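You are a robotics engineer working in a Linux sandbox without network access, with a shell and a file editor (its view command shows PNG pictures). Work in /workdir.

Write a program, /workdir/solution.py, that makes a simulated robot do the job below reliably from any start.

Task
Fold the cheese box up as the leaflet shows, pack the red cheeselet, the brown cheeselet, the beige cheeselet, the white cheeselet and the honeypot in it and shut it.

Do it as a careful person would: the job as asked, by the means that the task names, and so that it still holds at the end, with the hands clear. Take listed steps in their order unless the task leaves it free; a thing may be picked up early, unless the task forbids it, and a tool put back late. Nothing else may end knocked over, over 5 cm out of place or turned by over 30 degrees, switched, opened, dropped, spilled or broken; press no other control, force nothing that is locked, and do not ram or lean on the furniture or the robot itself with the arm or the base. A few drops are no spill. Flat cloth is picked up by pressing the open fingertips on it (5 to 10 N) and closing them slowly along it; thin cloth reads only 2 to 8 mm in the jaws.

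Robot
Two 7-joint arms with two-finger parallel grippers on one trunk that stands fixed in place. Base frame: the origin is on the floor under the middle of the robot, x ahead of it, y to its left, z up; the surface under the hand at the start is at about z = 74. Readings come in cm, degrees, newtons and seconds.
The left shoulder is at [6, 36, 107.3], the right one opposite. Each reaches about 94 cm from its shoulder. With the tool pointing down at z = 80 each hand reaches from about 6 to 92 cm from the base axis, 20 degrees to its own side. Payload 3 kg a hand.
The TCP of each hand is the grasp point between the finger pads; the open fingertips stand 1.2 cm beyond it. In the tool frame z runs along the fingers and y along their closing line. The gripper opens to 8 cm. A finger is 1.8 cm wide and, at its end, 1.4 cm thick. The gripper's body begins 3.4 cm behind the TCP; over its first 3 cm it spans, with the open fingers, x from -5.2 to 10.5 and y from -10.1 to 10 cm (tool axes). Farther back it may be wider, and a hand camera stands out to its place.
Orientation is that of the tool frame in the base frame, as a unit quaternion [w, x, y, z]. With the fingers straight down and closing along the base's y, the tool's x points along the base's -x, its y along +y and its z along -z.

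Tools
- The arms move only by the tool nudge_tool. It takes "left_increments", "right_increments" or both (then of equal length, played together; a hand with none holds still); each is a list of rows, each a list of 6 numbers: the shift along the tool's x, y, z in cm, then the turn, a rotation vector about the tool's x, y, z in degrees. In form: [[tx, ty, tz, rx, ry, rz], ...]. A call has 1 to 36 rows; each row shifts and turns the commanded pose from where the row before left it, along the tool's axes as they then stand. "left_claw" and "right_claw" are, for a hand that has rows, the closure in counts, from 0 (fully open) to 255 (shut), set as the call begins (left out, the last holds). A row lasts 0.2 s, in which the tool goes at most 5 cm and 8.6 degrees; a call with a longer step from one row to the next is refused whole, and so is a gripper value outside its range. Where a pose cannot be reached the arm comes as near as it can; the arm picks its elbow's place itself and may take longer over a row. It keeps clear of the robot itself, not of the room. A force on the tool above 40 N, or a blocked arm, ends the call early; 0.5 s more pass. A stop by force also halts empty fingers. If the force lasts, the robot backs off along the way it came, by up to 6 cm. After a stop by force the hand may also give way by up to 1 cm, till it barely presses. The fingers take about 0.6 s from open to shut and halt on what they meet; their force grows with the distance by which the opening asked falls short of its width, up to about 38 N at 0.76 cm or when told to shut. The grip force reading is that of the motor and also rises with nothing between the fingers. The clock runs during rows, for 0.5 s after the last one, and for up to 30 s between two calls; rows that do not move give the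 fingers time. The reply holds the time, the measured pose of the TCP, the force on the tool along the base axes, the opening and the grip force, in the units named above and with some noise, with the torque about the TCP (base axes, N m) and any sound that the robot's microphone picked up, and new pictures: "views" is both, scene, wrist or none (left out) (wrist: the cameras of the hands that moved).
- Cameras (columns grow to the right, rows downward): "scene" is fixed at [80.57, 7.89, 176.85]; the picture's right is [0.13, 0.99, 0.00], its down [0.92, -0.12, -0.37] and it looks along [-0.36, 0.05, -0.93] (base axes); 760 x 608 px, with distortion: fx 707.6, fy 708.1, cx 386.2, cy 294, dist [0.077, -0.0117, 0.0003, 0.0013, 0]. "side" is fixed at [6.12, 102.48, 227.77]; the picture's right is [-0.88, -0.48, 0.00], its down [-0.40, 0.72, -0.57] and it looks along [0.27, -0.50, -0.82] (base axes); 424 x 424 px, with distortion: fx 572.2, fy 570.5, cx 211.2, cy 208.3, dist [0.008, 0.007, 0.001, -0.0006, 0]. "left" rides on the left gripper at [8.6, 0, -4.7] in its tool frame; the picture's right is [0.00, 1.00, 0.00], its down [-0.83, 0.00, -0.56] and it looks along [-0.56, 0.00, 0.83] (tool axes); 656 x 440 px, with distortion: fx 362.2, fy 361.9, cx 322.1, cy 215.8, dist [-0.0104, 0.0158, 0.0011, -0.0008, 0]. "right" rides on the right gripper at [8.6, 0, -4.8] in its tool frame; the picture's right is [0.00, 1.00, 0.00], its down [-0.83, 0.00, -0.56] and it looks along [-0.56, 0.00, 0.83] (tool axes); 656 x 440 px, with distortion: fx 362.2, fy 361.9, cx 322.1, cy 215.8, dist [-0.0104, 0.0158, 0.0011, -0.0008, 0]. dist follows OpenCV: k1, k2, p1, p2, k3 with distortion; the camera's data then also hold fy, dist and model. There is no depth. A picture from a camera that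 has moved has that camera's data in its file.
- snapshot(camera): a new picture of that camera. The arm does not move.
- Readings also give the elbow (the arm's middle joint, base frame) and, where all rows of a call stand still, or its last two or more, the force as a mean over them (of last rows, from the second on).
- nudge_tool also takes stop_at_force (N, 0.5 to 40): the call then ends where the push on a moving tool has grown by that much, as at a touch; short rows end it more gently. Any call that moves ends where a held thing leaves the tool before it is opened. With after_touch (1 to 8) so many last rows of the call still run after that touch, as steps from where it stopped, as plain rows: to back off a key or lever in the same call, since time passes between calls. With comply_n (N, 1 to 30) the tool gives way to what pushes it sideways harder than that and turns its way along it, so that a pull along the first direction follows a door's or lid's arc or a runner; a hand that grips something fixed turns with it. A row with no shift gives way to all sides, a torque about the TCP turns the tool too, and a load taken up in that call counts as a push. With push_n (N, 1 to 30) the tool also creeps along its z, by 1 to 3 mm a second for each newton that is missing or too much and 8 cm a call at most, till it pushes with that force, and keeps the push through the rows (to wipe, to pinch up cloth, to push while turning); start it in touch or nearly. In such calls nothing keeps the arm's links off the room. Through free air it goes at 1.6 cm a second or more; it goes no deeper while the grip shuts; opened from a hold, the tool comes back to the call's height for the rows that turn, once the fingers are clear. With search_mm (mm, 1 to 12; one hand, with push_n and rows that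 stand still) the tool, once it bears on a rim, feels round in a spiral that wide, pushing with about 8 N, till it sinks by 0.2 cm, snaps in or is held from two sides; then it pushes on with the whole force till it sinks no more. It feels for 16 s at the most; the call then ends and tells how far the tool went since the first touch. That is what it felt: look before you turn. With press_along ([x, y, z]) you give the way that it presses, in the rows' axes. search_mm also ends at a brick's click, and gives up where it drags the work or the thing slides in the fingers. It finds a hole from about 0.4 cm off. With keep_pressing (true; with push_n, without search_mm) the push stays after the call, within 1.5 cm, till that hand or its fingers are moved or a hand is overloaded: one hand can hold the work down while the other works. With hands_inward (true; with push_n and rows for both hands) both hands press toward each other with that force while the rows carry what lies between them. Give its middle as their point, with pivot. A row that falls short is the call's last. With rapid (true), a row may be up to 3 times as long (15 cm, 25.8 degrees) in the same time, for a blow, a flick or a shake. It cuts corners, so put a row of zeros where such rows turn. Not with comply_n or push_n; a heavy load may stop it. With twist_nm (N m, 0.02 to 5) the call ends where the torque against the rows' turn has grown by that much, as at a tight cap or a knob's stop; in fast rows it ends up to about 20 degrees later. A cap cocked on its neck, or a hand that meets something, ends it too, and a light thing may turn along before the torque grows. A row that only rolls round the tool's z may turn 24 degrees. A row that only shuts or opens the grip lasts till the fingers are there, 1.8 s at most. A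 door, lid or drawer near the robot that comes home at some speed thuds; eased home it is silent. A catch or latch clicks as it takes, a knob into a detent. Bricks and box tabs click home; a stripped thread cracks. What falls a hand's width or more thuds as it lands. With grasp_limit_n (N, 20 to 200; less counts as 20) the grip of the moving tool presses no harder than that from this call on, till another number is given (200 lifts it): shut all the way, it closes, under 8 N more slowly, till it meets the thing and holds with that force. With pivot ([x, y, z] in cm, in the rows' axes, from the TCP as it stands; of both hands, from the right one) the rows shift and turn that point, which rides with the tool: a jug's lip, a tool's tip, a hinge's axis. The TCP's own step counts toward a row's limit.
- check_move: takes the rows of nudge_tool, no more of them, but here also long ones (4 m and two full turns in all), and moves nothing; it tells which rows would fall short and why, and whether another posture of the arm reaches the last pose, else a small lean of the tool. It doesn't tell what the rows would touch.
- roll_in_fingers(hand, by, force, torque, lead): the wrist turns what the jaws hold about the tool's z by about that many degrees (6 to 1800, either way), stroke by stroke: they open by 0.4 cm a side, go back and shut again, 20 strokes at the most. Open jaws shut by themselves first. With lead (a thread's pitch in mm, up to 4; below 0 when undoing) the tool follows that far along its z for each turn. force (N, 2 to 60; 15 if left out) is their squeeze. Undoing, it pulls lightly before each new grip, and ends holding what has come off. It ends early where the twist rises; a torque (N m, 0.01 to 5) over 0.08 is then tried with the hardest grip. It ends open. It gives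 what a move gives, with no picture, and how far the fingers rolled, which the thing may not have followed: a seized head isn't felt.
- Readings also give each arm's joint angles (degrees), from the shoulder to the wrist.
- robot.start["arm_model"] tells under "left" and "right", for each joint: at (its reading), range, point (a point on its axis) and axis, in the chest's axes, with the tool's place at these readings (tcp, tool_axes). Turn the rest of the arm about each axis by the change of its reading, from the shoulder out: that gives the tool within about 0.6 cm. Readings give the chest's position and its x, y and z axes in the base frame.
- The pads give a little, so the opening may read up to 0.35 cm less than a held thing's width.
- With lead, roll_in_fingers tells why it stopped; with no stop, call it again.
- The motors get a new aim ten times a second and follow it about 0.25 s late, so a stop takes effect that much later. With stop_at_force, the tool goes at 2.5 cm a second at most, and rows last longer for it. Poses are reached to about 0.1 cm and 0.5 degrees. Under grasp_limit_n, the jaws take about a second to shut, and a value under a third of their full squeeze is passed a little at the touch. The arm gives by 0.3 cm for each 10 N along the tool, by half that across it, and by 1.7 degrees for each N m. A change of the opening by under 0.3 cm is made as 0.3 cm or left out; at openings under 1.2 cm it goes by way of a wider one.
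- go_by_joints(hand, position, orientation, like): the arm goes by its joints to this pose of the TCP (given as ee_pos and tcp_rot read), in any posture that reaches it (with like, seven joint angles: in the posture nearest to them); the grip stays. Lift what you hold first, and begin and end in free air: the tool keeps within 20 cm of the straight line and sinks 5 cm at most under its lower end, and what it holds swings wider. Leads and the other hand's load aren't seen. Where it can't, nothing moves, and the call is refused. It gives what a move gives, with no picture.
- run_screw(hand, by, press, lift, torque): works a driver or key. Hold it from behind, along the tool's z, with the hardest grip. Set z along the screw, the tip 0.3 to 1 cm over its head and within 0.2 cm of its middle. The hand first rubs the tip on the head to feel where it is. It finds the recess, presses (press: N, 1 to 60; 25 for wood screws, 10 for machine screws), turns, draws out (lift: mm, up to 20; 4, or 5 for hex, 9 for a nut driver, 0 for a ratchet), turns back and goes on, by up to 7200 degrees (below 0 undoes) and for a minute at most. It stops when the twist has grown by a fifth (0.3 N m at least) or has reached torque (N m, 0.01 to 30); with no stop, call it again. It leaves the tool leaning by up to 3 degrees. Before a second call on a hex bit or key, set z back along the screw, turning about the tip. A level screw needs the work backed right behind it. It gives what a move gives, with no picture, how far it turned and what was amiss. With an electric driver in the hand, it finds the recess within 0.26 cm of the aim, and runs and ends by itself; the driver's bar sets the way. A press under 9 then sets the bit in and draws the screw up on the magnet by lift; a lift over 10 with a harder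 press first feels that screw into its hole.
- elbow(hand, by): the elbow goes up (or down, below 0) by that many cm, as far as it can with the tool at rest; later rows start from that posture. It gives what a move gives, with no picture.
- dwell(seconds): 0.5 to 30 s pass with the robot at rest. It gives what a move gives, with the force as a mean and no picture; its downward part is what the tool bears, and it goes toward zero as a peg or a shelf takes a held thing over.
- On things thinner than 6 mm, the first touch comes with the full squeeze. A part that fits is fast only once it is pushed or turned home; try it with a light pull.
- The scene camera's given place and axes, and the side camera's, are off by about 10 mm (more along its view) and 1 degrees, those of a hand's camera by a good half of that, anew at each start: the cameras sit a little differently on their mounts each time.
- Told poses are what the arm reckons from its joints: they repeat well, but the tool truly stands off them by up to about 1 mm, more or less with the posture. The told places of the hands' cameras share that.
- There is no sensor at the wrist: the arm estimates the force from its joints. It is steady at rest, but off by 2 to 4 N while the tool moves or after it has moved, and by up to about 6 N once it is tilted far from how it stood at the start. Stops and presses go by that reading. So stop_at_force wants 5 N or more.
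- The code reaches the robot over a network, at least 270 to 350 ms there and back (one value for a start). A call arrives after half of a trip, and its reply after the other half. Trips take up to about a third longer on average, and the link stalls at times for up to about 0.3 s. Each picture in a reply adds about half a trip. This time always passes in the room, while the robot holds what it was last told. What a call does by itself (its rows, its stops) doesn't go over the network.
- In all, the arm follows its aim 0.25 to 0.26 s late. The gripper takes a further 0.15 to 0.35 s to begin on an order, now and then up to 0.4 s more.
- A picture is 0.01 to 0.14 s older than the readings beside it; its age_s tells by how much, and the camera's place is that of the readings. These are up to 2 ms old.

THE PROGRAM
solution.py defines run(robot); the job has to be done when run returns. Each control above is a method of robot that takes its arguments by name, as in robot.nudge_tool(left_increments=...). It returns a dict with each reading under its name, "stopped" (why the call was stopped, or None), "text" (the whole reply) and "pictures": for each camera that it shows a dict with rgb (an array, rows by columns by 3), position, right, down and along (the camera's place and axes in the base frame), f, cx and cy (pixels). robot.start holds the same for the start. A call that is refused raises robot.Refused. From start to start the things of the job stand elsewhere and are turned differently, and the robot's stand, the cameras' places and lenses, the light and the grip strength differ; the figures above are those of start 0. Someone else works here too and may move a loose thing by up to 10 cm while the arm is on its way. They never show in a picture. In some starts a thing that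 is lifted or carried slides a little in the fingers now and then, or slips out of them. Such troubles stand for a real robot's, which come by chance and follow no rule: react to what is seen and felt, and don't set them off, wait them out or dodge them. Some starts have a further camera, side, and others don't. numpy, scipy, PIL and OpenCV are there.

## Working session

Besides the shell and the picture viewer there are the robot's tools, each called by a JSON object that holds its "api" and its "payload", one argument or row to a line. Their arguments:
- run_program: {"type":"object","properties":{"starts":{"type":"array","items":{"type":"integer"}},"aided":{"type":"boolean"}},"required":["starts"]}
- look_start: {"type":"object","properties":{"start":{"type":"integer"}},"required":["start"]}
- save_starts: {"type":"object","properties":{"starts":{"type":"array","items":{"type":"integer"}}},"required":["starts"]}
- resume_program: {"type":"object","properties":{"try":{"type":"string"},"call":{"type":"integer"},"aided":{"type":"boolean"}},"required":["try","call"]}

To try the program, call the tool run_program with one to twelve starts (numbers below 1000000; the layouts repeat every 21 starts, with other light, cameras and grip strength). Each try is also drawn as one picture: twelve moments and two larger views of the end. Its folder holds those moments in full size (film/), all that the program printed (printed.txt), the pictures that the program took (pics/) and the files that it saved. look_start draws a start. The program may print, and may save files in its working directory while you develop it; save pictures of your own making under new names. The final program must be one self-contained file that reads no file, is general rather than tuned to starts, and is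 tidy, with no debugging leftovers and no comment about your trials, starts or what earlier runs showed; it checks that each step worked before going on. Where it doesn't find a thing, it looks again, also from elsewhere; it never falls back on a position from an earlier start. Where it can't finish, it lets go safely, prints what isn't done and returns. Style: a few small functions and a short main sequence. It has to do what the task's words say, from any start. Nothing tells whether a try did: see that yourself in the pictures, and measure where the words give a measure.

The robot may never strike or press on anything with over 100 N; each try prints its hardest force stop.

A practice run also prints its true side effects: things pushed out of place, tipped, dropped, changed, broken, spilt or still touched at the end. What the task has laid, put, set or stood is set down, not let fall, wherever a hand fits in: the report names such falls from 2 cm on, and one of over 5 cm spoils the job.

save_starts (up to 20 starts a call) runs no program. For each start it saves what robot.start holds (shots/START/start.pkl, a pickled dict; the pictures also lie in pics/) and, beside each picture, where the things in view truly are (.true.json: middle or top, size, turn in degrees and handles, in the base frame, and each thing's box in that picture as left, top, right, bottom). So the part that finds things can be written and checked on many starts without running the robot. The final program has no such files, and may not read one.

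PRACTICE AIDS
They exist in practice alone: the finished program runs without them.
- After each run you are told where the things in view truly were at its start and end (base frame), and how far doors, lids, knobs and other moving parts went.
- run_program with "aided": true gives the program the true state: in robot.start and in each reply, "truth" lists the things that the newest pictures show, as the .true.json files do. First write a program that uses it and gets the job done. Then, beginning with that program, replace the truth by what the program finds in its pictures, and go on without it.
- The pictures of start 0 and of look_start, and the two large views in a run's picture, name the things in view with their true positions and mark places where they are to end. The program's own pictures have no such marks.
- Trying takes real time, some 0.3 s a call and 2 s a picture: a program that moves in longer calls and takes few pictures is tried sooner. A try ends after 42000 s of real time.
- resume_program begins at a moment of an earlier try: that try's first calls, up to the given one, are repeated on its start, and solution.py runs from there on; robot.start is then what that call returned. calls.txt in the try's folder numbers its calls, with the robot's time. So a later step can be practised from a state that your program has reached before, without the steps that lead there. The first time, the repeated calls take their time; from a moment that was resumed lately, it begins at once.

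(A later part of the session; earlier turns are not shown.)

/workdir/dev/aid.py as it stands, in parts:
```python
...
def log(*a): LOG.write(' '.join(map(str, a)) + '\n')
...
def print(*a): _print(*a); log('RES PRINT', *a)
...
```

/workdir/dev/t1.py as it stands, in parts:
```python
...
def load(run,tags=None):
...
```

```bash
cd /workdir && tail -45 runs/100_start75/log.txt | grep -v RES | grep ' R ' | cut -c1-230; echo; tail -40 runs/100_start84/log.txt | cut -c1-420
```

```text
#608 t1586 R 12 tip [-14.36  28.22   7.02] err [-0.05 -0.08  0.02] r0.4 F [-0.2 -1.6 -0.5] g0.00/28 q [-85  10  93 169 -42  15 -37] oF [-0.9 -0.1 14. ]  
#609 t1588 R 3 tip [-14.33  28.28   0.18] err [-0.01 -0.01  0.02] r0.4 F [ 0.7 -0.5  1. ] g0.00/28 q [-18  21  20 159 -79   7  -6] oF [-0.1  1.2 11.3]  
#610 t1595 R 29 tip [-8.06 28.3   2.74] err [-0.18  0.01  0.09] r0.3 F [-5.4  0.9  6.2] g0.00/28 q [-30  19  34 156 -53  13 -32] oF [ 0.6 -1.6 13.9]  
#611 t1597 R 7 tip [-11.68  28.31   2.45] err [-0.05  0.01 -0.01] r0.2 F [ 1.  -0.1 -0.7] g0.00/29 q [-26  17  29 160 -59   9 -24] oF [ 0.8 -1.  12.9]  
#612 t1598 R 2 tip [-11.7   28.37   6.92] err [-0.06  0.07 -0.08] r0.3 F [ 0.5 -0.2  0.5] g0.00/28 q [-58   3  73 168 -12  12 -60] oF [-0.2 -1.8 15.2]  
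#613 t1600 R 4 tip [-11.05  36.25   6.91] err [-0.   -0.02 -0.09] r0.3 F [-1.2 -0.9  0.3] g0.00/29 q [-62  -2  70 170  13  11 -91] oF [ 0.8 -0.7 12.9]  
#614 t1602 R 7 tip [-11.08  36.33  23.99] err [-0.04  0.05 -0.01] r0.2 F [-1.1 -0.6 -0.8] g0.00/28 q [ -35  -46   42  163   34   59 -108] oF [ 1.2  0.  12.5]  
#615 t1604 R 7 tip [ 3.2  34.6  30.07] err [-0.   -0.03  0.07] r0.3 F [-1.   1.  -0.7] g8.00/0 q [ -52  -22   52  136   20   60 -102] oF [ 0.2 -1.4 14. ]  
#631 t1643 R 12 tip [-13.27  28.25   7.09] err [-0.1  -0.05  0.09] r0.3 F [-0.7 -0.4  0.3] g0.00/30 q [-85  50  82 161 -81  50 -18] oF [-0.7  0.8 13.4]  
#632 t1645 R 3 tip [-13.21  28.33   1.37] err [-0.05  0.04 -0.04] r0.3 F [-0.3 -0.4  1.2] g0.00/29 q [-74  53  67 157 -95  47 -11] oF [-0.7  0.6 13.8]  
#633 t1652 R 30 tip [-6.68 28.33  1.28] err [0.17 0.04 0.27] r0.6 F [1.5 1.1 7.6] g0.00/29 q [-68  56  66 148 -89  48 -17] oF [ 0.6  2.4 14.6]  
#635 t1661 R 12 tip [-11.71  28.42   1.74] err [-0.08  0.13 -0.07] r0.3 F [-0.5  0.7  0.2] g0.00/29 q [-73  53  68 156 -92  47 -12] oF [ 0.7  3.3 13.7]  
#636 t1662 R 3 tip [-11.68  28.42   7.  ] err [-0.05  0.12  0.  ] r0.3 F [-1.2 -1.6 -0.4] g0.00/29 q [-83  50  81 159 -81  50 -18] oF [ 0.9  2.1 14. ]  
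#637 t1664 R 4 tip [-11.44  36.33   6.96] err [-0.07  0.05 -0.04] r0.4 F [-0.6 -1.9  0.2] g0.00/29 q [-99  49  82 162 -82  49 -32] oF [ 0.8  2.1 14.1]  
#638 t1665 R 7 tip [-11.38  36.37   7.1 ] err [ -0.01   0.07 -16.9 ] r0.3 F [-1.3 -1.8  0.4] g0.00/29 q [-99  49  82 162 -82  49 -32] oF [ 0.4  2.3 14.5]  ["right hand out of reach, approached as far as the arm can: row 1 (row 1: 
#639 t1666 R 1 tip [-11.4   36.36   7.11] err [-0.02 -0.01  0.01] r0.0 F [-1.3 -1.9  0.4] g1.49/0 q [-100   49   82  162  -82   49  -32] oF [ 0.5  2.3 14.5]  
#640 t1667 R 5 tip [-11.4   36.36   7.11] err [ 0.   -0.02 -4.99] r0.0 F [-1.4 -1.8  0.4] g1.49/0 q [-100   49   82  162  -82   49  -32] oF [ 0.5  2.3 14.6]  ["right hand out of reach, approached as far as the arm can: row 1 (row 

#563 t1466 R 2 tip [-0.08 13.19  1.48] err [-0.08 -0.01 -0.02] r0.2 F [ 0.5  0.5 -0.2] g8.00/0 q [ 14  47  34 108 -42  38  71] oF [ 1.7 -1.7 -1.1]  
#564 t1469 R 14 tip [-0.08 13.27  0.26] err [-0.08  0.07  0.76] r0.3 F [ 0.5 -0.2 -0.6] g8.00/0 q [ 14  48  33 107 -43  37  72] oF [ 1.9 -2.4 -1.1] STOP stopped in row 12 (right hand): the force on the tool changed by as much as was asked; the commanded pose now  
#565 t1471 R 4 tip [-0.05 13.31  0.25] err [ 0.03  0.04 -0.01] r0.1 F [-2.8 -2.5 12.3] g8.00/0 q [ 15  49  33 107 -43  37  72] oF [ 1.7 -2.6 -1.3]  
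#566 t1472 R 4 tip [-0.04 13.31  0.25] err [ 0.09  0.09 -0.01] r0.2 F [-1.2 -2.2 14. ] g8.00/0 q [ 15  48  33 107 -43  37  72] oF [ 1.9 -2.7 -1.3]  
#567 t1474 R 4 tip [-0.04 13.31  0.25] err [ 0.11  0.13 -0.01] r0.2 F [-1.3 -2.3 14. ] g8.00/0 q [ 15  48  33 107 -43  37  72] oF [ 2.  -2.5 -1. ]  
#568 t1477 L 12 tip [12.99 28.35  6.92] err [-0.11  0.05 -0.08] r0.3 F [2.2 0.7 0. ] g0.00/20 q [-50  49  61 122 -61  50 -38] oF [-1.   0.  14.3]  
#569 t1479 L 3 tip [13.12 28.25  1.54] err [ 0.01 -0.05  0.08] r0.4 F [1.6 0.3 1.1] g0.00/20 q [-45  54  55 119 -67  46 -35] oF [-1.1  0.8 13.6]  
RES CLEARANCE 0.8 left [ 6.86 28.3   2.26]
#570 t1486 L 30 tip [ 6.93 28.23  1.34] err [ 0.07 -0.06  0.33] r0.4 F [-0.   1.5  6.8] g0.00/19 q [-49  49  55 131 -71  41 -28] oF [-2.3 -0.6 13.3]  
RES CLEARANCE 0.8 left [11.63 28.3   3.06]
#572 t1495 L 12 tip [11.67 28.24  1.84] err [ 0.03 -0.06  0.03] r0.4 F [ 0.7  0.4 -2.8] g0.00/19 q [-47  53  55 122 -68  45 -34] oF [-2.6 -1.  14.2]  
#573 t1496 L 3 tip [11.67 28.26  7.08] err [ 0.03 -0.04  0.08] r0.4 F [ 0.1 -0.9 -0.7] g0.00/19 q [-52  48  62 125 -62  48 -36] oF [-1.1 -1.3 15.9]  
#574 t1498 L 4 tip [11.96 36.25  7.11] err [-0.01 -0.03  0.11] r0.4 F [ 0.8 -1.7 -0.8] g0.00/20 q [-62  47  63 127 -62  47 -44] oF [-0.1 -0.6 13.4]  
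#575 t1500 L 7 tip [11.96 36.26 24.06] err [-0.01 -0.03  0.06] r0.5 F [ 1.9  1.6 -1.2] g0.00/20 q [-80  37  90 126 -43  62 -54] oF [-1.  -0.9 15.7]  
#576 t1502 L 6 tip [ 0.37 36.78 29.99] err [-0.03  0.03 -0.01] r0.4 F [ 2.5 -0.8 -2.1] g8.00/0 q [-108   48  120  142  -43   73  -52] oF [-3.3 -2.1 16. ]  
#577 t1504 R 2 tip [-0.12 13.14  1.05] err [-0.08 -0.18 -0.7 ] r0.3 F [ 1.4  0.6 -0.2] g8.00/0 q [ 14  47  34 108 -42  37  72] oF [-0.1 -0.6 -1.1]  
#578 t1505 R 2 tip [-0.16 13.13  7.  ] err [-0.04 -0.01  0.  ] r0.0 F [1.1 0.1 1.9] g8.00/0 q [ 11  40  38 111 -37  41  68] oF [ 1.7 -1.7 -2.3]  
#579 t1507 R 4 tip [-0.   13.14 23.99] err [ 0.12  0.01 -0.01] r0.1 F [ 2.3  0.2 -0.1] g8.00/0 q [  2  24  50 109 -22  57  59] oF [ 1. -1. -1.]  
#580 t1510 R 11 tip [ -2.23 -29.23  29.99] err [ 0.09 -0.03 -0.01] r0.4 F [1.9 1.4 2.1] g8.00/0 q [-20 -24  23 144  11  59 -95] oF [ 0.   0.8 -2.4]  
RES look #583 t1514 [48.2 -3.7  2.9] err [-0.   0.1 -0.1]  FL=1 w+=92 
RES > raise_wing -1 125 0
#584 t1524 R 11 tip [-0.1  13.18  6.96] err [-0.09 -0.01 -0.04] r0.5 F [1.6 0.  0.2] g8.00/0 q [  9  42  40 110 -39  43  69] oF [ 0.  -1.2 -0.8]  
#585 t1525 R 2 tip [ 0.08 13.29  1.51] err [0.08 0.08 0.01] r0.6 F [2.1 1.  1.2] g8.00/0 q [ 12  48  36 108 -44  38  72] oF [ 0.7 -1.2 -1.4]  
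#586 t1528 R 14 tip [ 0.12 13.32  0.28] err [0.11 0.12 0.78] r0.5 F [1.1 0.9 1.8] g8.00/0 q [ 13  49  35 107 -45  38  72] oF [ 0.8 -1.1 -0.4] STOP stopped in row 12 (right hand): the force on the tool changed by as much as was asked; the commanded pose now  
#587 t1530 R 4 tip [ 0.12 13.34  0.24] err [ 0.    0.02 -0.04] r0.4 F [-2.1 -2.4 14.1] g8.00/0 q [ 13  49  35 107 -45  38  72] oF [ 0.9 -1.  -0.4]  
#588 t1532 R 4 tip [ 0.13 13.34  0.24] err [ 0.05  0.07 -0.04] r0.4 F [ 0.2 -0.  15.2] g8.00/1 q [ 14  49  35 107 -45  38  73] oF [ 1.  -1.3 -0.4]  
#589 t1534 R 4 tip [ 0.13 13.34  0.24] err [ 0.05  0.07 -0.04] r0.4 F [ 0.5  0.5 13.5] g8.00/1 q [ 14  49  34 107 -45  38  73] oF [ 0.8 -1.  -0.5]  
#590 t1537 L 12 tip [-14.35  28.27   7.1 ] err [-0.07 -0.03  0.1 ] r0.2 F [ 1.2 -0.4 -0.1] g0.00/20 q [-93  11 104 172 -44  15 -33] oF [ 0.   0.2 15.7]  
#591 t1538 L 3 tip [-14.28  28.29   5.71] err [ 0.01 -0.01  5.55] r0.4 F [ 2.9 -0.7 -0.7] g0.00/20 q [-71   3  89 174 -21   7 -49] oF [-0.3  0.9 13.8]  ['left hand out of reach, approached as far as the arm can: row 1 (row 1: joint 4 at its end (1 is at the shoulder); short by 0.9 cm and 0.0 degrees)']
RES PRINT To fold the panel ('wing', -1): the left hand fell short (out of reach).
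#592 t1540 L 1 tip [-14.29  28.27   5.72] err [-0.01 -0.02  0.01] r0.0 F [ 2.7 -0.3 -0.8] g1.50/0 q [-71   3  89 173 -21   7 -48] oF [-0.1  0.1 13.4]  
#593 t1542 L 6 tip [-14.34  28.27  10.66] err [-0.09 -0.03 -0.05] r0.0 F [ 0.9  0.9 -1.3] g1.50/0 q [-109   24  118  172  -48   29  -31] oF [-0.1 -0.8 14.2]  
#594 t1543 R 2 tip [ 0.06 13.22  1.13] err [-0.07 -0.13 -0.61] r0.7 F [ 0.1  1.3 -0.1] g8.00/0 q [ 13  48  35 108 -44  38  72] oF [ 0.6  1.2 -1.5]  
#595 t1546 R 6 tip [ 0.01 13.19  6.14] err [-0.02  0.    0.01] r0.0 F [ 1.4  0.7 -0.2] g8.00/0 q [ 10  42  39 110 -40  41  69] oF [ 0.8  1.  -1.5]  
#596 t1547 L 2 tip [-14.18  31.07  10.63] err [-0.33 -5.21 -0.08] r0.1 F [-1.6  0.2 -1.5] g1.50/0 q [-115   27  117  174  -52   31  -34] oF [ 1.4  2.  -1.7]  ["left hand out of reach, approached as far as the arm can: row 1 (row 1: the arm would meet the robot's body; short by 1.3 cm and 0.0 degrees)"]
RES PRINT Stopped: the left hand fell short (out of reach). Not done: fold the lid, pack the box, shut the box.
#597 t1548 L 1 tip [-14.17  31.05  10.64] err [ 0.01 -0.03  0.01] r0.2 F [-0.9  0.5 -1.5] g3.00/0 q [-115   27  117  174  -52   31  -34] oF [ 0.6  3.1 -1.3]  
#598 t1550 L 6 tip [-14.19  31.06  15.63] err [-0.03 -0.04  0.  ] r0.2 F [-1.5  0.7 -2.8] g3.00/0 q [-120   43  126  173  -49   47  -35] oF [ 1.4  1.3 -1.1]  
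#599 t1552 R 6 tip [ 0.03 13.16 11.09] err [ 0.03  0.   -0.04] r0.1 F [-1.1  2.4  0.7] g8.00/0 q [  6  37  44 111 -36  46  67] oF [-2.  -0.1 -1.3]  
RES END call 599
```

```bash
cd /workdir && sed -n '/^class Bench/,$p' src/2_see*; sed -n '120,200p' dev/aid.py
```

```text
class Bench:
    """Both hands, and what their cameras last saw."""

    def __init__(self, robot):
        self.robot = robot
        self.hands = left, right = Hand(robot, "left"), Hand(robot, "right")
        left.other, right.other = right, left
        self.box = self.table = self.goal = self.front = self.rear = self.views = None
        self.items, self.last_push = {}, np.zeros(2)

    def view(self, hand):
        return View(hand, self.robot.snapshot(camera=hand.name)["pictures"][hand.name], hand.pose, hand.gap)

    def views_from(self, x, y, height):
        """Pictures of the table from high above, and then from the usual viewpoints."""
        for hand in sorted(self.hands, key=lambda hand: hand.side * hand.pose[0][1]):
            hand.reach(ROOM.tool([x, y * hand.side, height], -U), 36, gap=8)
        views = [self.view(hand) for hand in self.hands]
        self.go_home()
        return views + [self.view(hand) for hand in self.hands]

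    def go_home(self):
        for hand in sorted(self.hands, key=lambda hand: hand.pressing):
            hand.go_home()
        for hand in self.hands:
            hand.spread()

    def let_go(self):
        for hand in sorted(self.hands, key=lambda hand: hand.pressing):
            hand.let_go()

    def survey(self):
        """Finds the flat blank and the items, and learns from the blank how the cameras sit."""
        views = []
        for viewpoint in VIEWPOINTS:
            views += self.views_from(*viewpoint)
            blank = locate(Box(52, 0, 0), views, range(-180, 180, 3))
            self.box, good = fit(blank, views, calibrate=True, reaches=(14, 7, 3.5, 2.5))
            self.items = find_items(views, {})
            if good > 0.7 and len(self.items) == len(ITEMS):
                self.table = Table(views, self.box, self.items)
                return
        raise Failed("the box and the five items were not all found")

    def note(self, found):
        self.items.update({name: place for name, place in found.items() if self.table.room_at(place[None])[0] > 2})

    def search(self, name):
        """Looks all over the table for an item that is not near its last place."""
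        others = {other: place for other, place in self.items.items() if other != name}
        self.go_home()
        for viewpoint in VIEWPOINTS:
            views = self.views_from(*viewpoint)
            found = find_items(views, others)
            lying = name == POT and name not in found and find_lying(views, others)
            if lying:
                found[name] = lying[0]
            if name in found:
                return self.note(found)

    def look(self, hinges):
        """Finds the box and the items again. If the box does not fit, all its hinges are measured, also from above."""
        self.views = [self.view(hand) for hand in self.hands]
        box, good = follow(self.box, self.views, hinges)
        if good < 0.6:
            box, good = follow(self.box, self.views_from(*VIEWPOINTS[0]), {name: box.angle[name] for name in box.loose()})
        if good < 0.45:
            raise Failed("the box was not found again")
        self.box = box
        self.note(find_items(self.views, self.items))
RESUME = None
def run(robot):
    robot = Counted(robot, RESUME['n'] if RESUME else 0); robot.tag = 'survey'
    if RESUME:
        def survey(self):
            self.box, self.goal, self.items = Box(*RESUME['box']), Box(*RESUME['goal']), RESUME['items']
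            for h, m in zip(self.hands, RESUME['mounts']): h.mount = m
            self.table = Table.__new__(Table); self.table.__dict__ = RESUME['table']
            self.rear, self.front = self.hands[::self.box.hand]; FR[0] = self.box
            for h in self.hands: h.set_home(self.goal.x)
            self.views = [self.view(h) for h in self.hands]
        Bench.survey = survey
        if max(RESUME['box'][4].values()) > 10: globals()['lay_out'] = lambda bench: None
        if RESUME['box'][4]['inner'] > 60 and RESUME['box'][4]['ear', 1, 1] > 80: globals()['fold_tray'] = lambda bench: None
        if RESUME['box'][4]['lid'] > 20: globals()['fold_lid'] = globals()['fill'] = lambda bench: None
    try: _run(robot)
    except Exception:
        import traceback
        for l in traceback.format_exc().split('\n')[-12:]:
            if l.strip(' ~^'): log('RES CRASH', l[:160])
    log('RES END call', robot.n)
def TR(bench, hand, tag, keys=None):
    r = bench.robot.r.snapshot(camera=hand.name); bench.robot.n += 1
    T = {t['name']: t for t in r['truth']}; b = T.get('cheese box', {})
    SHOTS.append(dict(n=bench.robot.n, tag='TR', camera=hand.name, truth=r['truth']))
    log('RES T', tag, 'tip', FR[0].local(hand.tip()), 'F', (hand.force @ FR[0].axes).round(0), 'box', FR[0].local(b['centre']).round(1) if b else '', ' '.join('%s=%.0f' % (short(k), T[tname(k, bench.box.hand)]['now']) for k in PANELS if k != 'base' and tname(k, bench.box.hand) in T and abs(T[tname(k, bench.box.hand)]['now']) > 1.5))
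def TL(bench, tag, cam=None):
    r = bench.robot.r.snapshot(camera=cam or bench.front.name); bench.robot.n += 1
    T = {t['name'][11:]: t for t in r['truth']}; b = T.get('', {})
    SHOTS.append(dict(n=bench.robot.n, tag='TR', camera=cam or bench.front.name, truth=r['truth'])); pickle.dump(SHOTS, open('shots.pkl', 'wb'))
    g = lambda k: '%s%.0f' % (k[:2] + k.split()[-1][:2], T[k]['now']) if k in T else ''
    fr = Frame(*b['centre'][:2], b['yaw'], bench.box.hand) if b else FR[0]
    wall = 'flapmid%s' % fr.local(T['lid flap']['centre'])[1:].round(1) if 'lid flap' in T else ''
    log('RES T', bench.robot.n, tag, 'box', FR[0].local(b['centre'])[:2].round(1) if b else '', b.get('tilt') or '', wall, *[g(k) for k in ('back wall', 'lid', 'lid flap')],
        'rF', (bench.rear.force @ fr.axes).round(0), 'fF', (bench.front.force @ fr.axes).round(0))
```

```bash
cd /workdir; for r in runs/100_start*; do echo "== $r $(python3 -c "
import pickle;s=pickle.load(open('$r/states.pkl','rb'));k=[k for k in s if k!='table'];print(s[k[0]]['goal'], round(s['table']['edge'],1), round(s['table']['far'],1))")"; grep -E 'RES (look|>)' $r/log.txt | awk '/RES >/{n=$3 $4} /RES look/{ s=$0; sub(/^[^\[]*\[/,"",s); sub(/\].*/,"",s); split(s,a," "); if (n !~ /push|set_a|pack/ && (px=="" || (a[1]-px)^2+(a[2]-py)^2>0.5 || (a[3]-pw)^2>4)) {printf "%s[%s %s %s] ", n, a[1],a[2],a[3]; px=a[1];py=a[2];pw=a[3]} } END{print ""}'; done
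```

```text
== runs/100_start75 (np.float64(52.0), 4, 180, -1) 29.0 85
start_side-1[51.6 4. 180.] raise_side1[50.8 3.9 177.6] pinch_ear-1[51. 3.7 179.7] start_front[51.1 2. 179.6] raise_wing1[51.2 1.8 177.3] 
== runs/100_start76 (np.float64(52.0), -4, 0, 1) 28.0 87
start_side-1[51.7 -4.4 0.7] raise_side1[51. -4.2 3.5] raise_side-1[51.8 -4.2 1.5] start_wing-1[51.3 -3.6 0.8] raise_wing1[51.5 -3.6 3.2] raise_wing1[51.9 -3.6 5.9] shut_lid[51.2 -3.9 5.2] 
== runs/100_start77 (np.float64(54.0), 4, 180, -1) 34.0 81
start_side-1[53.9 5.2 178.8] pinch_ear1[54.6 4.9 179.6] raise_wing1[55. 4.3 177.] shut_lid[54.7 4. 179.1] 
== runs/100_start78 (np.float64(52.0), -4, 0, 1) 29.0 87
start_side-1[50.9 -4.1 0.3] raise_side1[50. -3.9 2.8] raise_side-1[50.8 -3.9 0.8] pinch_ear1[51.7 -3.9 0.1] raise_wing1[52.1 -3.3 3.1] raise_wing-1[51.7 -3.5 0.3] 
== runs/100_start79 (np.float64(53.0), -4, 0, 1) 33.0 83
start_side-1[52.7 -4.1 0.8] raise_side1[52.1 -4. 3.3] raise_side-1[53.3 -4.1 0.2] pinch_ear1[54. -4. -1.5] raise_wing1[53.7 -4.3 1.5] raise_wing1[54.1 -4.2 3.7] raise_wing-1[53.9 -4.5 1.4] 
== runs/100_start80 (np.float64(52.0), 4, 180, -1) 29.0 82
start_side-1[51.5 4.1 179.] raise_side1[50.8 3.9 176.7] raise_side-1[52.3 4. 180.5] raise_side-1[53.2 4.1 183.3] start_wing-1[53.6 3.2 182.9] raise_wing1[54. 3.2 180.7] raise_wing-1[53.7 3.3 183.5] shut_lid[53.6 2.4 183.1] 
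== runs/100_start81 (np.float64(52.0), 4, 180, -1) 29.0 82
start_side-1[51. 3.9 178.8] raise_side1[50.1 4.3 175.] raise_side-1[52.1 4.7 180.9] raise_side-1[54.2 5.2 186.6] start_wing1[54.9 5. 186.9] raise_wing1[55.2 5. 184.3] raise_wing-1[54.6 5.2 189.2] 
== runs/100_start82 (np.float64(55.0), -4, 0, 1) 38.0 98
start_side-1[55.8 -3.8 1.] raise_side1[55.4 -3.7 3.7] raise_side-1[56.2 -3.7 1.6] roll_front[56. -3. 0.6] raise_wing1[56.3 -2.5 3.1] 
== runs/100_start84 (np.int64(47), -4, 0, 1) 18.0 71
start_side-1[46.6 -5. -0.7] raise_side1[46.2 -4.8 1.4] raise_side-1[47.1 -4.8 -1.] pinch_ear1[47.9 -4.9 -1.3] turn_ear-1[48. -4.2 -0.8] raise_wing1[48.1 -3.7 2.3] 
== runs/100_start85 (np.float64(54.0), 4, 180, -1) 34.0 96
start_side-1[52.8 4.5 181.6] raise_side1[52.4 4.5 179.3] raise_side-1[54.5 5. 184.9] raise_side-1[55.3 5.2 187.3] roll_front[55.8 4.6 186.5] raise_wing1[56.3 4.4 183.7] raise_wing-1[55.9 4.6 186.6] 
== runs/100_start86 (np.float64(54.0), 4, 180, -1) 34.0 92
start_side-1[54.8 3.9 179.8] raise_side1[54.6 3.9 177.3] raise_side-1[56.3 4.2 182.1] raise_side-1[57.5 4.4 185.2] roll_front[58. 3.9 184.5] raise_wing1[58.2 3.4 181.9] raise_wing-1[58. 3.7 185.1] 
== runs/100_start91 (np.float64(52.0), 4, 180, -1) 24.0 80
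start_side-1[52. 3.4 -180.6] raise_side1[51.6 3.3 -182.7] raise_side-1[52.4 3.2 -180.6] raise_side-1[53.1 3.4 -179.] start_wing1[53.4 2.7 -179.7] raise_wing1[53.7 2.3 -182.1] raise_wing-1[53.3 2.5 -179.3] raise_wing-1[53.1 2.5 -177.1] shut_lid[53. 1.6 -176.8] 
```

View /workdir/runs/100_start84/film.png

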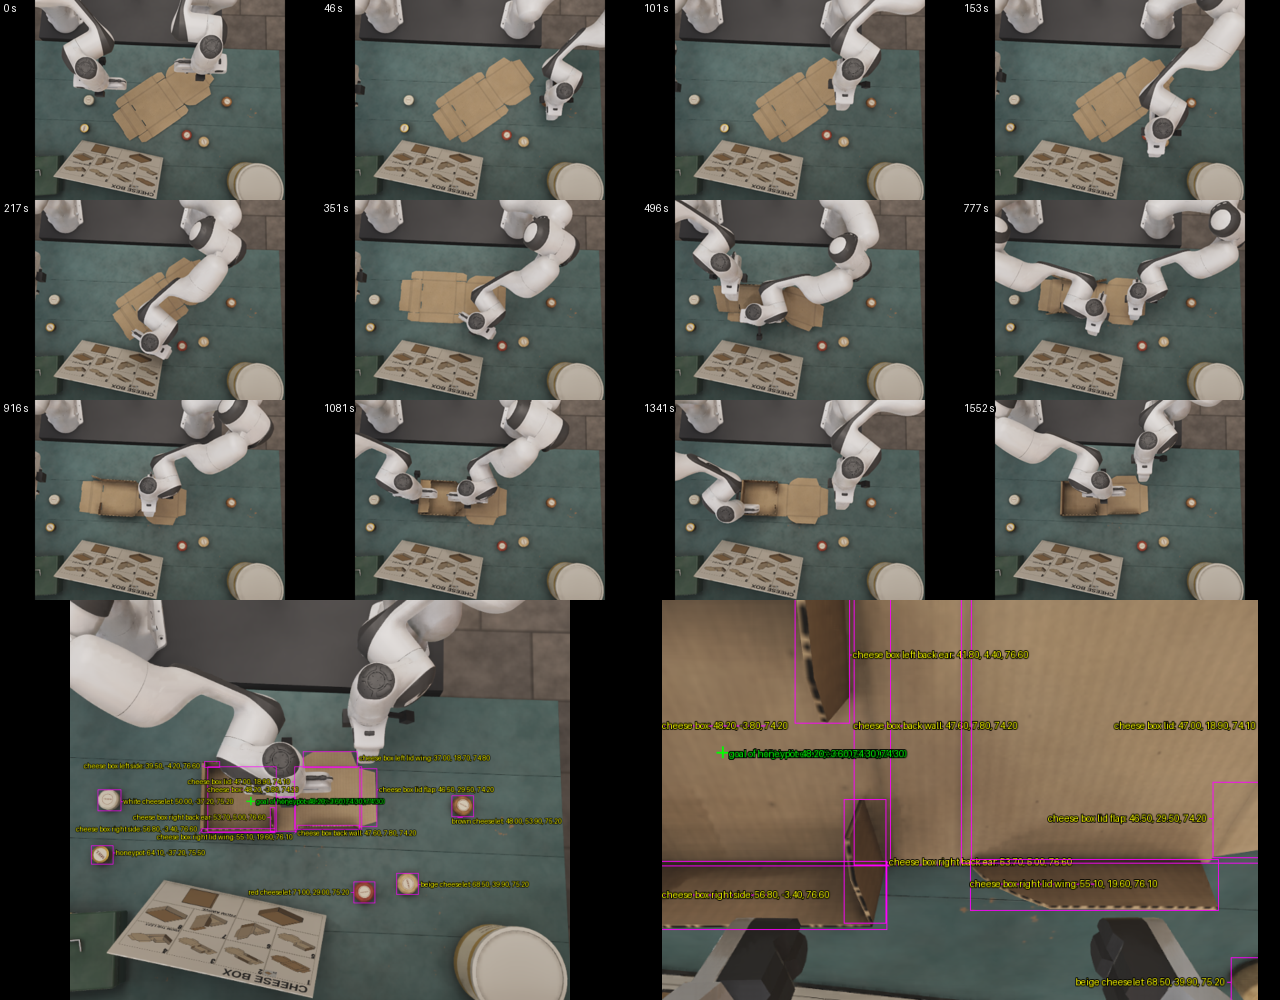

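```bash
cd /workdir && sed -n '/^class Table/,/^class Bench/p' src/2_see*; python3 -c "
import pickle
s=pickle.load(open('shots/0/start.pkl','rb'))
import pprint; pprint.pprint(s['arm_model'], width=200, compact=True)"
```

```text
class Table:
    """A map of the table: its near edge, its bare part, and how far each cell is from what stands at its back."""

    def __init__(self, views, blank, items):
        cells = grid(0, step=1)
        self.cells = cells[..., :2]
        bare = np.any([likeness(sample(view.colour, view.project(cells)), 0, [0.8, 1.5, 0.6]) > 0.3 for view in views], 0)
        bare = cv2.morphologyEx(np.uint8(bare), cv2.MORPH_OPEN, np.ones((3, 3))) > 0
        x, middle = cells[..., 0], np.abs(cells[0, :, 1]) < 30
        self.edge = np.percentile(x[np.argmax(bare, 0), 0][middle], 30)
        u, v, _ = np.moveaxis(blank.local(cells), -1, 0)
        bare |= (np.abs(u) < 15) & (v > -21) & (v < 37) & (x > self.edge)
        for place in items.values():
            bare |= np.linalg.norm(self.cells - place, axis=-1) < 6
        bare = cv2.morphologyEx(np.uint8(bare), cv2.MORPH_CLOSE, np.ones((5, 5)))
        self.far = x[(bare == 0) & middle & (x > self.edge + 25)].min(initial=x.max())
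        self.margin = cv2.distanceTransform(bare, cv2.DIST_L2, 5)
        self.room = cv2.distanceTransform(bare | (x < self.far - 3), cv2.DIST_L2, 5)

    def room_at(self, points):
        i, j = np.clip(np.round(points[:, :2] - self.cells[0, 0]), 0, np.array(self.room.shape) - 1).astype(int).T
        return self.room[i, j]


VIEWPOINTS = (40, 30, 46), (52, 22, 42), (32, 42, 46)


class Bench:
{'left': {'at': [-10.9, -3.9, 0.08, 137.66, -0.03, 46.25, -10.91],
          'axis': [[0.0, 0.0, -1.0], [-0.1891, 0.982, 0.0], [0.0668, 0.0129, -0.9977], [-0.1877, 0.9822, 0.0001], [-0.7094, -0.1356, 0.6916], [-0.1873, 0.9823, 0.0005], [0.0003, -0.0005, 1.0]],
          'point': [[6.0, 36.0, 0.0], [6.0, 36.0, 0.0], [3.89, 35.59, 31.53], [11.97, 37.14, 32.09], [44.82, 43.42, 11.49], [44.82, 43.42, 11.49], [53.46, 45.07, 0.79]],
          'range': [[-164.0, 164.0], [-99.0, 99.0], [-164.0, 164.0], [6.0, 174.0], [-164.0, 164.0], [-33.0, 179.0], [-209.0, 119.0]],
          'slides': [False, False, False, False, False, False, False],
          'tcp': [53.46, 45.07, -9.21],
          'tool_axes': [[-1.0, 0.0019, 0.0003], [0.0019, 1.0, 0.0005], [-0.0003, 0.0005, -1.0]]},
 'right': {'at': [26.26, 0.91, 4.13, 123.51, -0.04, 55.62, 30.4],
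           'axis': [[0.0, 0.0, 1.0], [-0.4425, 0.8968, 0.0], [0.0142, 0.007, 0.9999], [-0.5059, 0.8626, 0.0011], [0.7113, 0.4179, -0.5652], [-0.5063, 0.8624, 0.0005], [-0.0008, 0.0001, -1.0]],
           'point': [[6.0, -36.0, 0.0], [6.0, -36.0, 0.0], [6.45, -35.78, 31.6], [13.56, -31.61, 31.47], [44.9, -13.21, 16.57], [44.9, -13.21, 16.57], [52.48, -8.75, 5.86]],
           'range': [[-164.0, 164.0], [-99.0, 99.0], [-164.0, 164.0], [6.0, 174.0], [-164.0, 164.0], [-33.0, 179.0], [-209.0, 119.0]],
           'slides': [False, False, False, False, False, False, False],
           'tcp': [52.48, -8.75, -4.14],
           'tool_axes': [[-1.0, -0.0002, 0.0008], [-0.0002, 1.0, 0.0001], [-0.0008, 0.0001, -1.0]]}}
```

```bash
cd /workdir && cat > dev/margins.py <<'E'
import re,sys,glob,collections
import numpy as np
lo=np.array([-164,-99,-164,6,-164,-33,-209]);hi=np.array([164,99,164,174,164,179,119])
res=collections.defaultdict(list)
for r in sorted(sum([glob.glob('runs/%s_start*'%a) for a in sys.argv[1:]],[])):
    step='survey'; best={}
    for l in open(r+'/log.txt'):
        if l.startswith('RES >'): step=' '.join(l.split()[2:4]) if 'pack' not in l and 'set_aside' not in l else l.split()[2]
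        m=re.match(r'#(\d+) t\d+ ([LR]) .* q \[(.*?)\]',l)
        if m:
            q=np.array(m[3].split(),float); mg=np.minimum(q-lo,hi-q)
            for j in range(7):
                if mg[j]<(18 if j==3 else 10):
                    k=(step,j+1)
                    if k not in best or mg[j]<best[k][0]: best[k]=(mg[j],m[2],m[1])
    for k,v in best.items(): res[k].append('%s%s:%d'%(r.split('start')[1],v[1],v[0]))
for k,v in res.items(): print(k,' '.join(v))
E
python3 dev/margins.py 097 100
```

```text
('push_blank', 4) 63L:13 65R:16 69R:14 73R:14 76R:8 77L:13 79R:15 81R:12 84L:11 85R:11 86R:17
('start_side 1', 4) 63R:13 64L:17 66L:14 67L:15 68L:14 69L:14 70L:15 71L:14 72L:15 73L:14 74L:14 80L:14 81L:14 84R:13 85L:16 91L:16
('turn_ear -1', 4) 63R:13 84R:16
('start_wing -1', 7) 64L:0 65L:0 66L:0 67L:0 68L:0 69L:0 71L:0 72L:0 73L:0 74L:0 75L:0 76R:0 77L:0 78R:0 79R:0 80L:0 82R:0 84R:0 85L:0 86L:0 91L:0
('raise_wing -1', 4) 64R:17 65R:15 66R:14 67R:16 69R:16 71R:13 72R:15 73R:16 74R:14 75R:4 76L:4 77R:13 78L:8 79L:11 82L:14 84L:0 91R:15
('set_aside', 2) 64L:4 79L:5 82L:7 85L:3
('set_aside', 7) 64L:0
('set_aside', 1) 64L:8
('set_aside', 3) 64L:0
('raise_back', 2) 65R:8 66R:6 69R:7 71R:5 72R:9 73R:8 74R:6 77R:6 78L:7 79L:5 80R:8 82L:7
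('set_aside', 4) 66R:13 68L:13 69L:14 70R:17 72L:14 75R:17 80L:17
('pack', 4) 68R:4
('start_wing -1', 4) 75R:9 76L:11 78L:13 79L:17 84L:6
('start_wing -1', 3) 75R:0 76L:0 78L:2 79L:5 84L:0
('push_blank', 3) 76R:9
('raise_wing -1', 3) 79L:9
('start_wing 1', 3) 84R:6
```

```bash
cd /workdir && ls shots | tr '\n' ' '; python3 - <<'E'
import pickle,glob,numpy as np
seen={}
for f in sorted(glob.glob('runs/*_start*/states.pkl')):
    n=int(f.split('start')[1].split('/')[0])
    try: s=pickle.load(open(f,'rb'))
    except Exception as e: continue
    k=[k for k in s if k!='table']
    if not k or k[0]>100: continue
    seen[n%21]=(f,s[k[0]],s['table'])
for l,(f,s,t) in sorted(seen.items()):
    it=s['items']; d={n[:3]:min(np.hypot(p[0]-6,p[1]-36),np.hypot(p[0]-6,p[1]+36)) for n,p in it.items()}
    print(l,f.split('/')[1],'goal %.0f'%s['goal'][0],s['goal'][3],'edge %.0f far %.0f'%(t['edge'],t['far']),' '.join('%s(%.0f,%.0f)%.0f'%(n[:3],*p,d[n[:3]]) for n,p in it.items()))
E
grep -n "" runs/097_start68/log.txt | awk '/RES > pack/{p=1} p' | grep -E "q \[[^]]* 1[67][0-9] " | cut -c1-170
```

```text
0 1 10 11 12 13 14 15 16 17 18 19 2 21 22 23 24 25 26 27 28 29 3 30 31 32 33 34 35 36 37 38 39 4 40 5 6 7 8 9 0 100_start84 goal 47 1 edge 18 far 71 bro(48,54)46 whi(50,-20)47 bei(69,40)63 hon(64,-20)60 red(65,31)60
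1 100_start85 goal 54 -1 edge 34 far 96 whi(59,-42)53 red(57,19)54 hon(50,-37)44 bei(68,36)62 bro(94,27)88
2 100_start86 goal 54 -1 edge 34 far 92 whi(63,-41)57 bei(64,43)59 red(62,26)57 bro(74,36)68 hon(80,-35)74
3 097_start66 goal 52 -1 edge 23 far 80 whi(44,-41)38 bei(59,38)53 red(39,19)38 bro(66,59)64 hon(42,3)49
4 097_start67 goal 52 -1 edge 29 far 86 whi(76,-33)70 bei(51,33)45 bro(73,46)67 red(77,33)71 hon(55,-27)50
5 097_start68 goal 52 -1 edge 24 far 83 bei(66,37)60 red(57,29)51 whi(50,-39)44 bro(34,12)37 hon(37,-44)32
6 097_start69 goal 52 -1 edge 23 far 82 whi(48,-41)42 bei(70,48)65 bro(41,32)35 red(57,54)54 hon(60,-26)55
7 100_start91 goal 52 -1 edge 24 far 80 whi(70,-41)64 bei(52,33)46 red(43,-0)51 hon(60,-36)54 bro(90,23)85
8 097_start71 goal 52 -1 edge 29 far 82 bei(89,33)83 bro(72,46)67 whi(49,-41)43 hon(71,-34)65 red(85,23)80
9 097_start72 goal 52 -1 edge 24 far 84 bro(44,37)38 bei(40,22)36 whi(44,-35)38 hon(60,-29)54 red(65,46)59
10 097_start73 goal 52 -1 edge 24 far 82 whi(70,-41)64 bei(70,31)64 bro(56,42)50 hon(62,-25)57 red(69,46)64
11 097_start74 goal 52 -1 edge 29 far 88 whi(52,-41)46 bro(69,33)63 bei(89,20)84 red(61,37)55 hon(70,-44)64
12 100_start75 goal 52 -1 edge 29 far 85 whi(75,-18)72 bei(68,46)63 red(53,48)48 bro(69,60)67 hon(44,-41)38
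13 100_start76 goal 52 1 edge 28 far 87 bei(76,33)70 bro(46,25)42 whi(70,-43)64 hon(54,-29)48 red(69,43)64
14 100_start77 goal 54 -1 edge 34 far 81 whi(84,-38)78 bei(48,53)45 red(56,40)50 hon(78,-30)72 bro(82,38)76
15 100_start78 goal 52 1 edge 29 far 87 whi(61,-37)55 bei(75,32)69 red(45,47)40 bro(63,48)59 hon(79,-23)74
16 100_start79 goal 53 1 edge 33 far 83 whi(77,-36)71 bro(72,24)67 red(54,26)49 bei(94,25)88 hon(71,-47)65
17 100_start80 goal 52 -1 edge 29 far 82 whi(56,-41)50 bei(53,45)48 bro(39,17)38 red(69,39)63 hon(90,-31)84
18 100_start81 goal 52 -1 edge 29 far 82 whi(59,-41)53 bei(71,28)66 bro(63,37)57 hon(69,-24)64 red(83,26)77
19 100_start82 goal 55 1 edge 38 far 98 whi(81,-20)77 bei(76,52)72 hon(55,-37)49 bro(89,49)84 red(92,30)87
675:#711 t1772 R 5 tip [-22.06  47.75  21.91] err [-0.03 -0.02 -0.09] r0.4 F [ 0.3  1.2 -0.6] g8.02/0 q [-127   79  114  161  -67   89  -54] oF [ 0.2 -1.9 -1. ]  
676:#712 t1775 R 3 tip [-22.08  47.95  11.99] err [-0.05  0.18 -0.01] r0.2 F [ 0.3  1.9 -0.4] g8.02/0 q [-142   26  115  167  -53   34  -68] oF [ 0.4  1.4 -0.6]  
677:#714 t1777 R 2 tip [-22.28  47.27   4.48] err [-0.05  0.2  -0.02] r0.2 F [ 0.5 -0.2  0.8] g8.02/0 q [-148   -8  141  170   17    4 -114] oF [1.4 0.3 0.3]  
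680:#717 t1786 R 5 tip [-22.28  47.24   8.  ] err [-0.04  0.16  0.  ] r0.3 F [-1.   1.4 -1.9] g4.22/19 q [ -87  -30   93  166   65   28 -146] oF [ 1.   0.7 -1.9]  
```

```bash
cd /workdir && grep -nE "STOP" runs/100_start79/log.txt runs/100_start81/log.txt runs/100_start75/log.txt | grep -v "changed by as much" | cut -c1-330; grep -h "hardest\|force stop" runs/100_start79/* 2>/dev/null | head
```

```text
runs/100_start79/log.txt:77:#84 t195 R 16 tip [-10.51 -17.96   0.01] err [ 0.01 -0.16  0.54] r0.5 F [-1.3 -0.9  0.2] g0.90/2 q [-42  38  53 152 -86  30  -1] oF [ 0.4  1.  -0.4] STOP stopped in row 7 (right hand): the force on the tool passed its limit at 40 N (the readings are from after the 
runs/100_start79/log.txt:428:#447 t1122 R 34 tip [-3.61 -8.87  5.7 ] err [-8.69 -0.07 -6.76] r43.6 F [ 0.5  0.3 -0.9] g0.00/24 q [-42  50  66 133 -73  48  78] oF [ 0.1  0.2 13.9] STOP stopped in row 9 (right hand): the held thing left the tool; the commanded pose is now the measured one 
runs/100_start79/log.txt:432:#451 t1127 R 6 tip [-3.74 -8.59  5.4 ] err [0.82 0.21 2.41] r2.8 F [ 1.5 -0.5  0.4] g0.00/24 q [-40  45  63 136 -86  41  90] oF [ 0.4 -0.4 -1. ] STOP stopped in row 6 (right hand): the force on the tool passed its limit at 56 N (the readings are from after the 
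runs/100_start79/log.txt:674:#713 t1819 R 25 tip [ 19.12 -25.48   7.99] err [ 23.01 -29.38  -0.31] r64.1 F [ 1.8  0.5 -0.9] g3.90/0 q [-40  58  55  95 -55  58 -37] oF [ 1.7 -1.6 -1.2] STOP stopped in row 4 (right hand): the held thing left the tool; the commanded pose is now the measured one 
runs/100_start81/log.txt:361:#381 t978 L 8 tip [ 0.13 -8.87  5.37] err [ 0.12 -0.76  2.07] r1.3 F [-1.4 -1.9  5.6] g3.28/0 q [-27  37  48 129 -50  34  64] oF [1.9 2.4 3.6] STOP stopped in row 5 (left hand): the force on the tool passed its limit at 44 N (the readings are from after the  
runs/100_start75/log.txt:357:#377 t995 L 16 tip [  0.   -23.16   0.  ] err [0.01 0.02 0.48] r0.1 F [ 0.2 -0.   1.8] g3.25/0 q [-35  36  38 137 -59  25  53] oF [-1.7 -0.8  0.5] STOP stopped in row 9 (left hand): the force on the tool passed its limit at 40 N (the readings are from after the  
```

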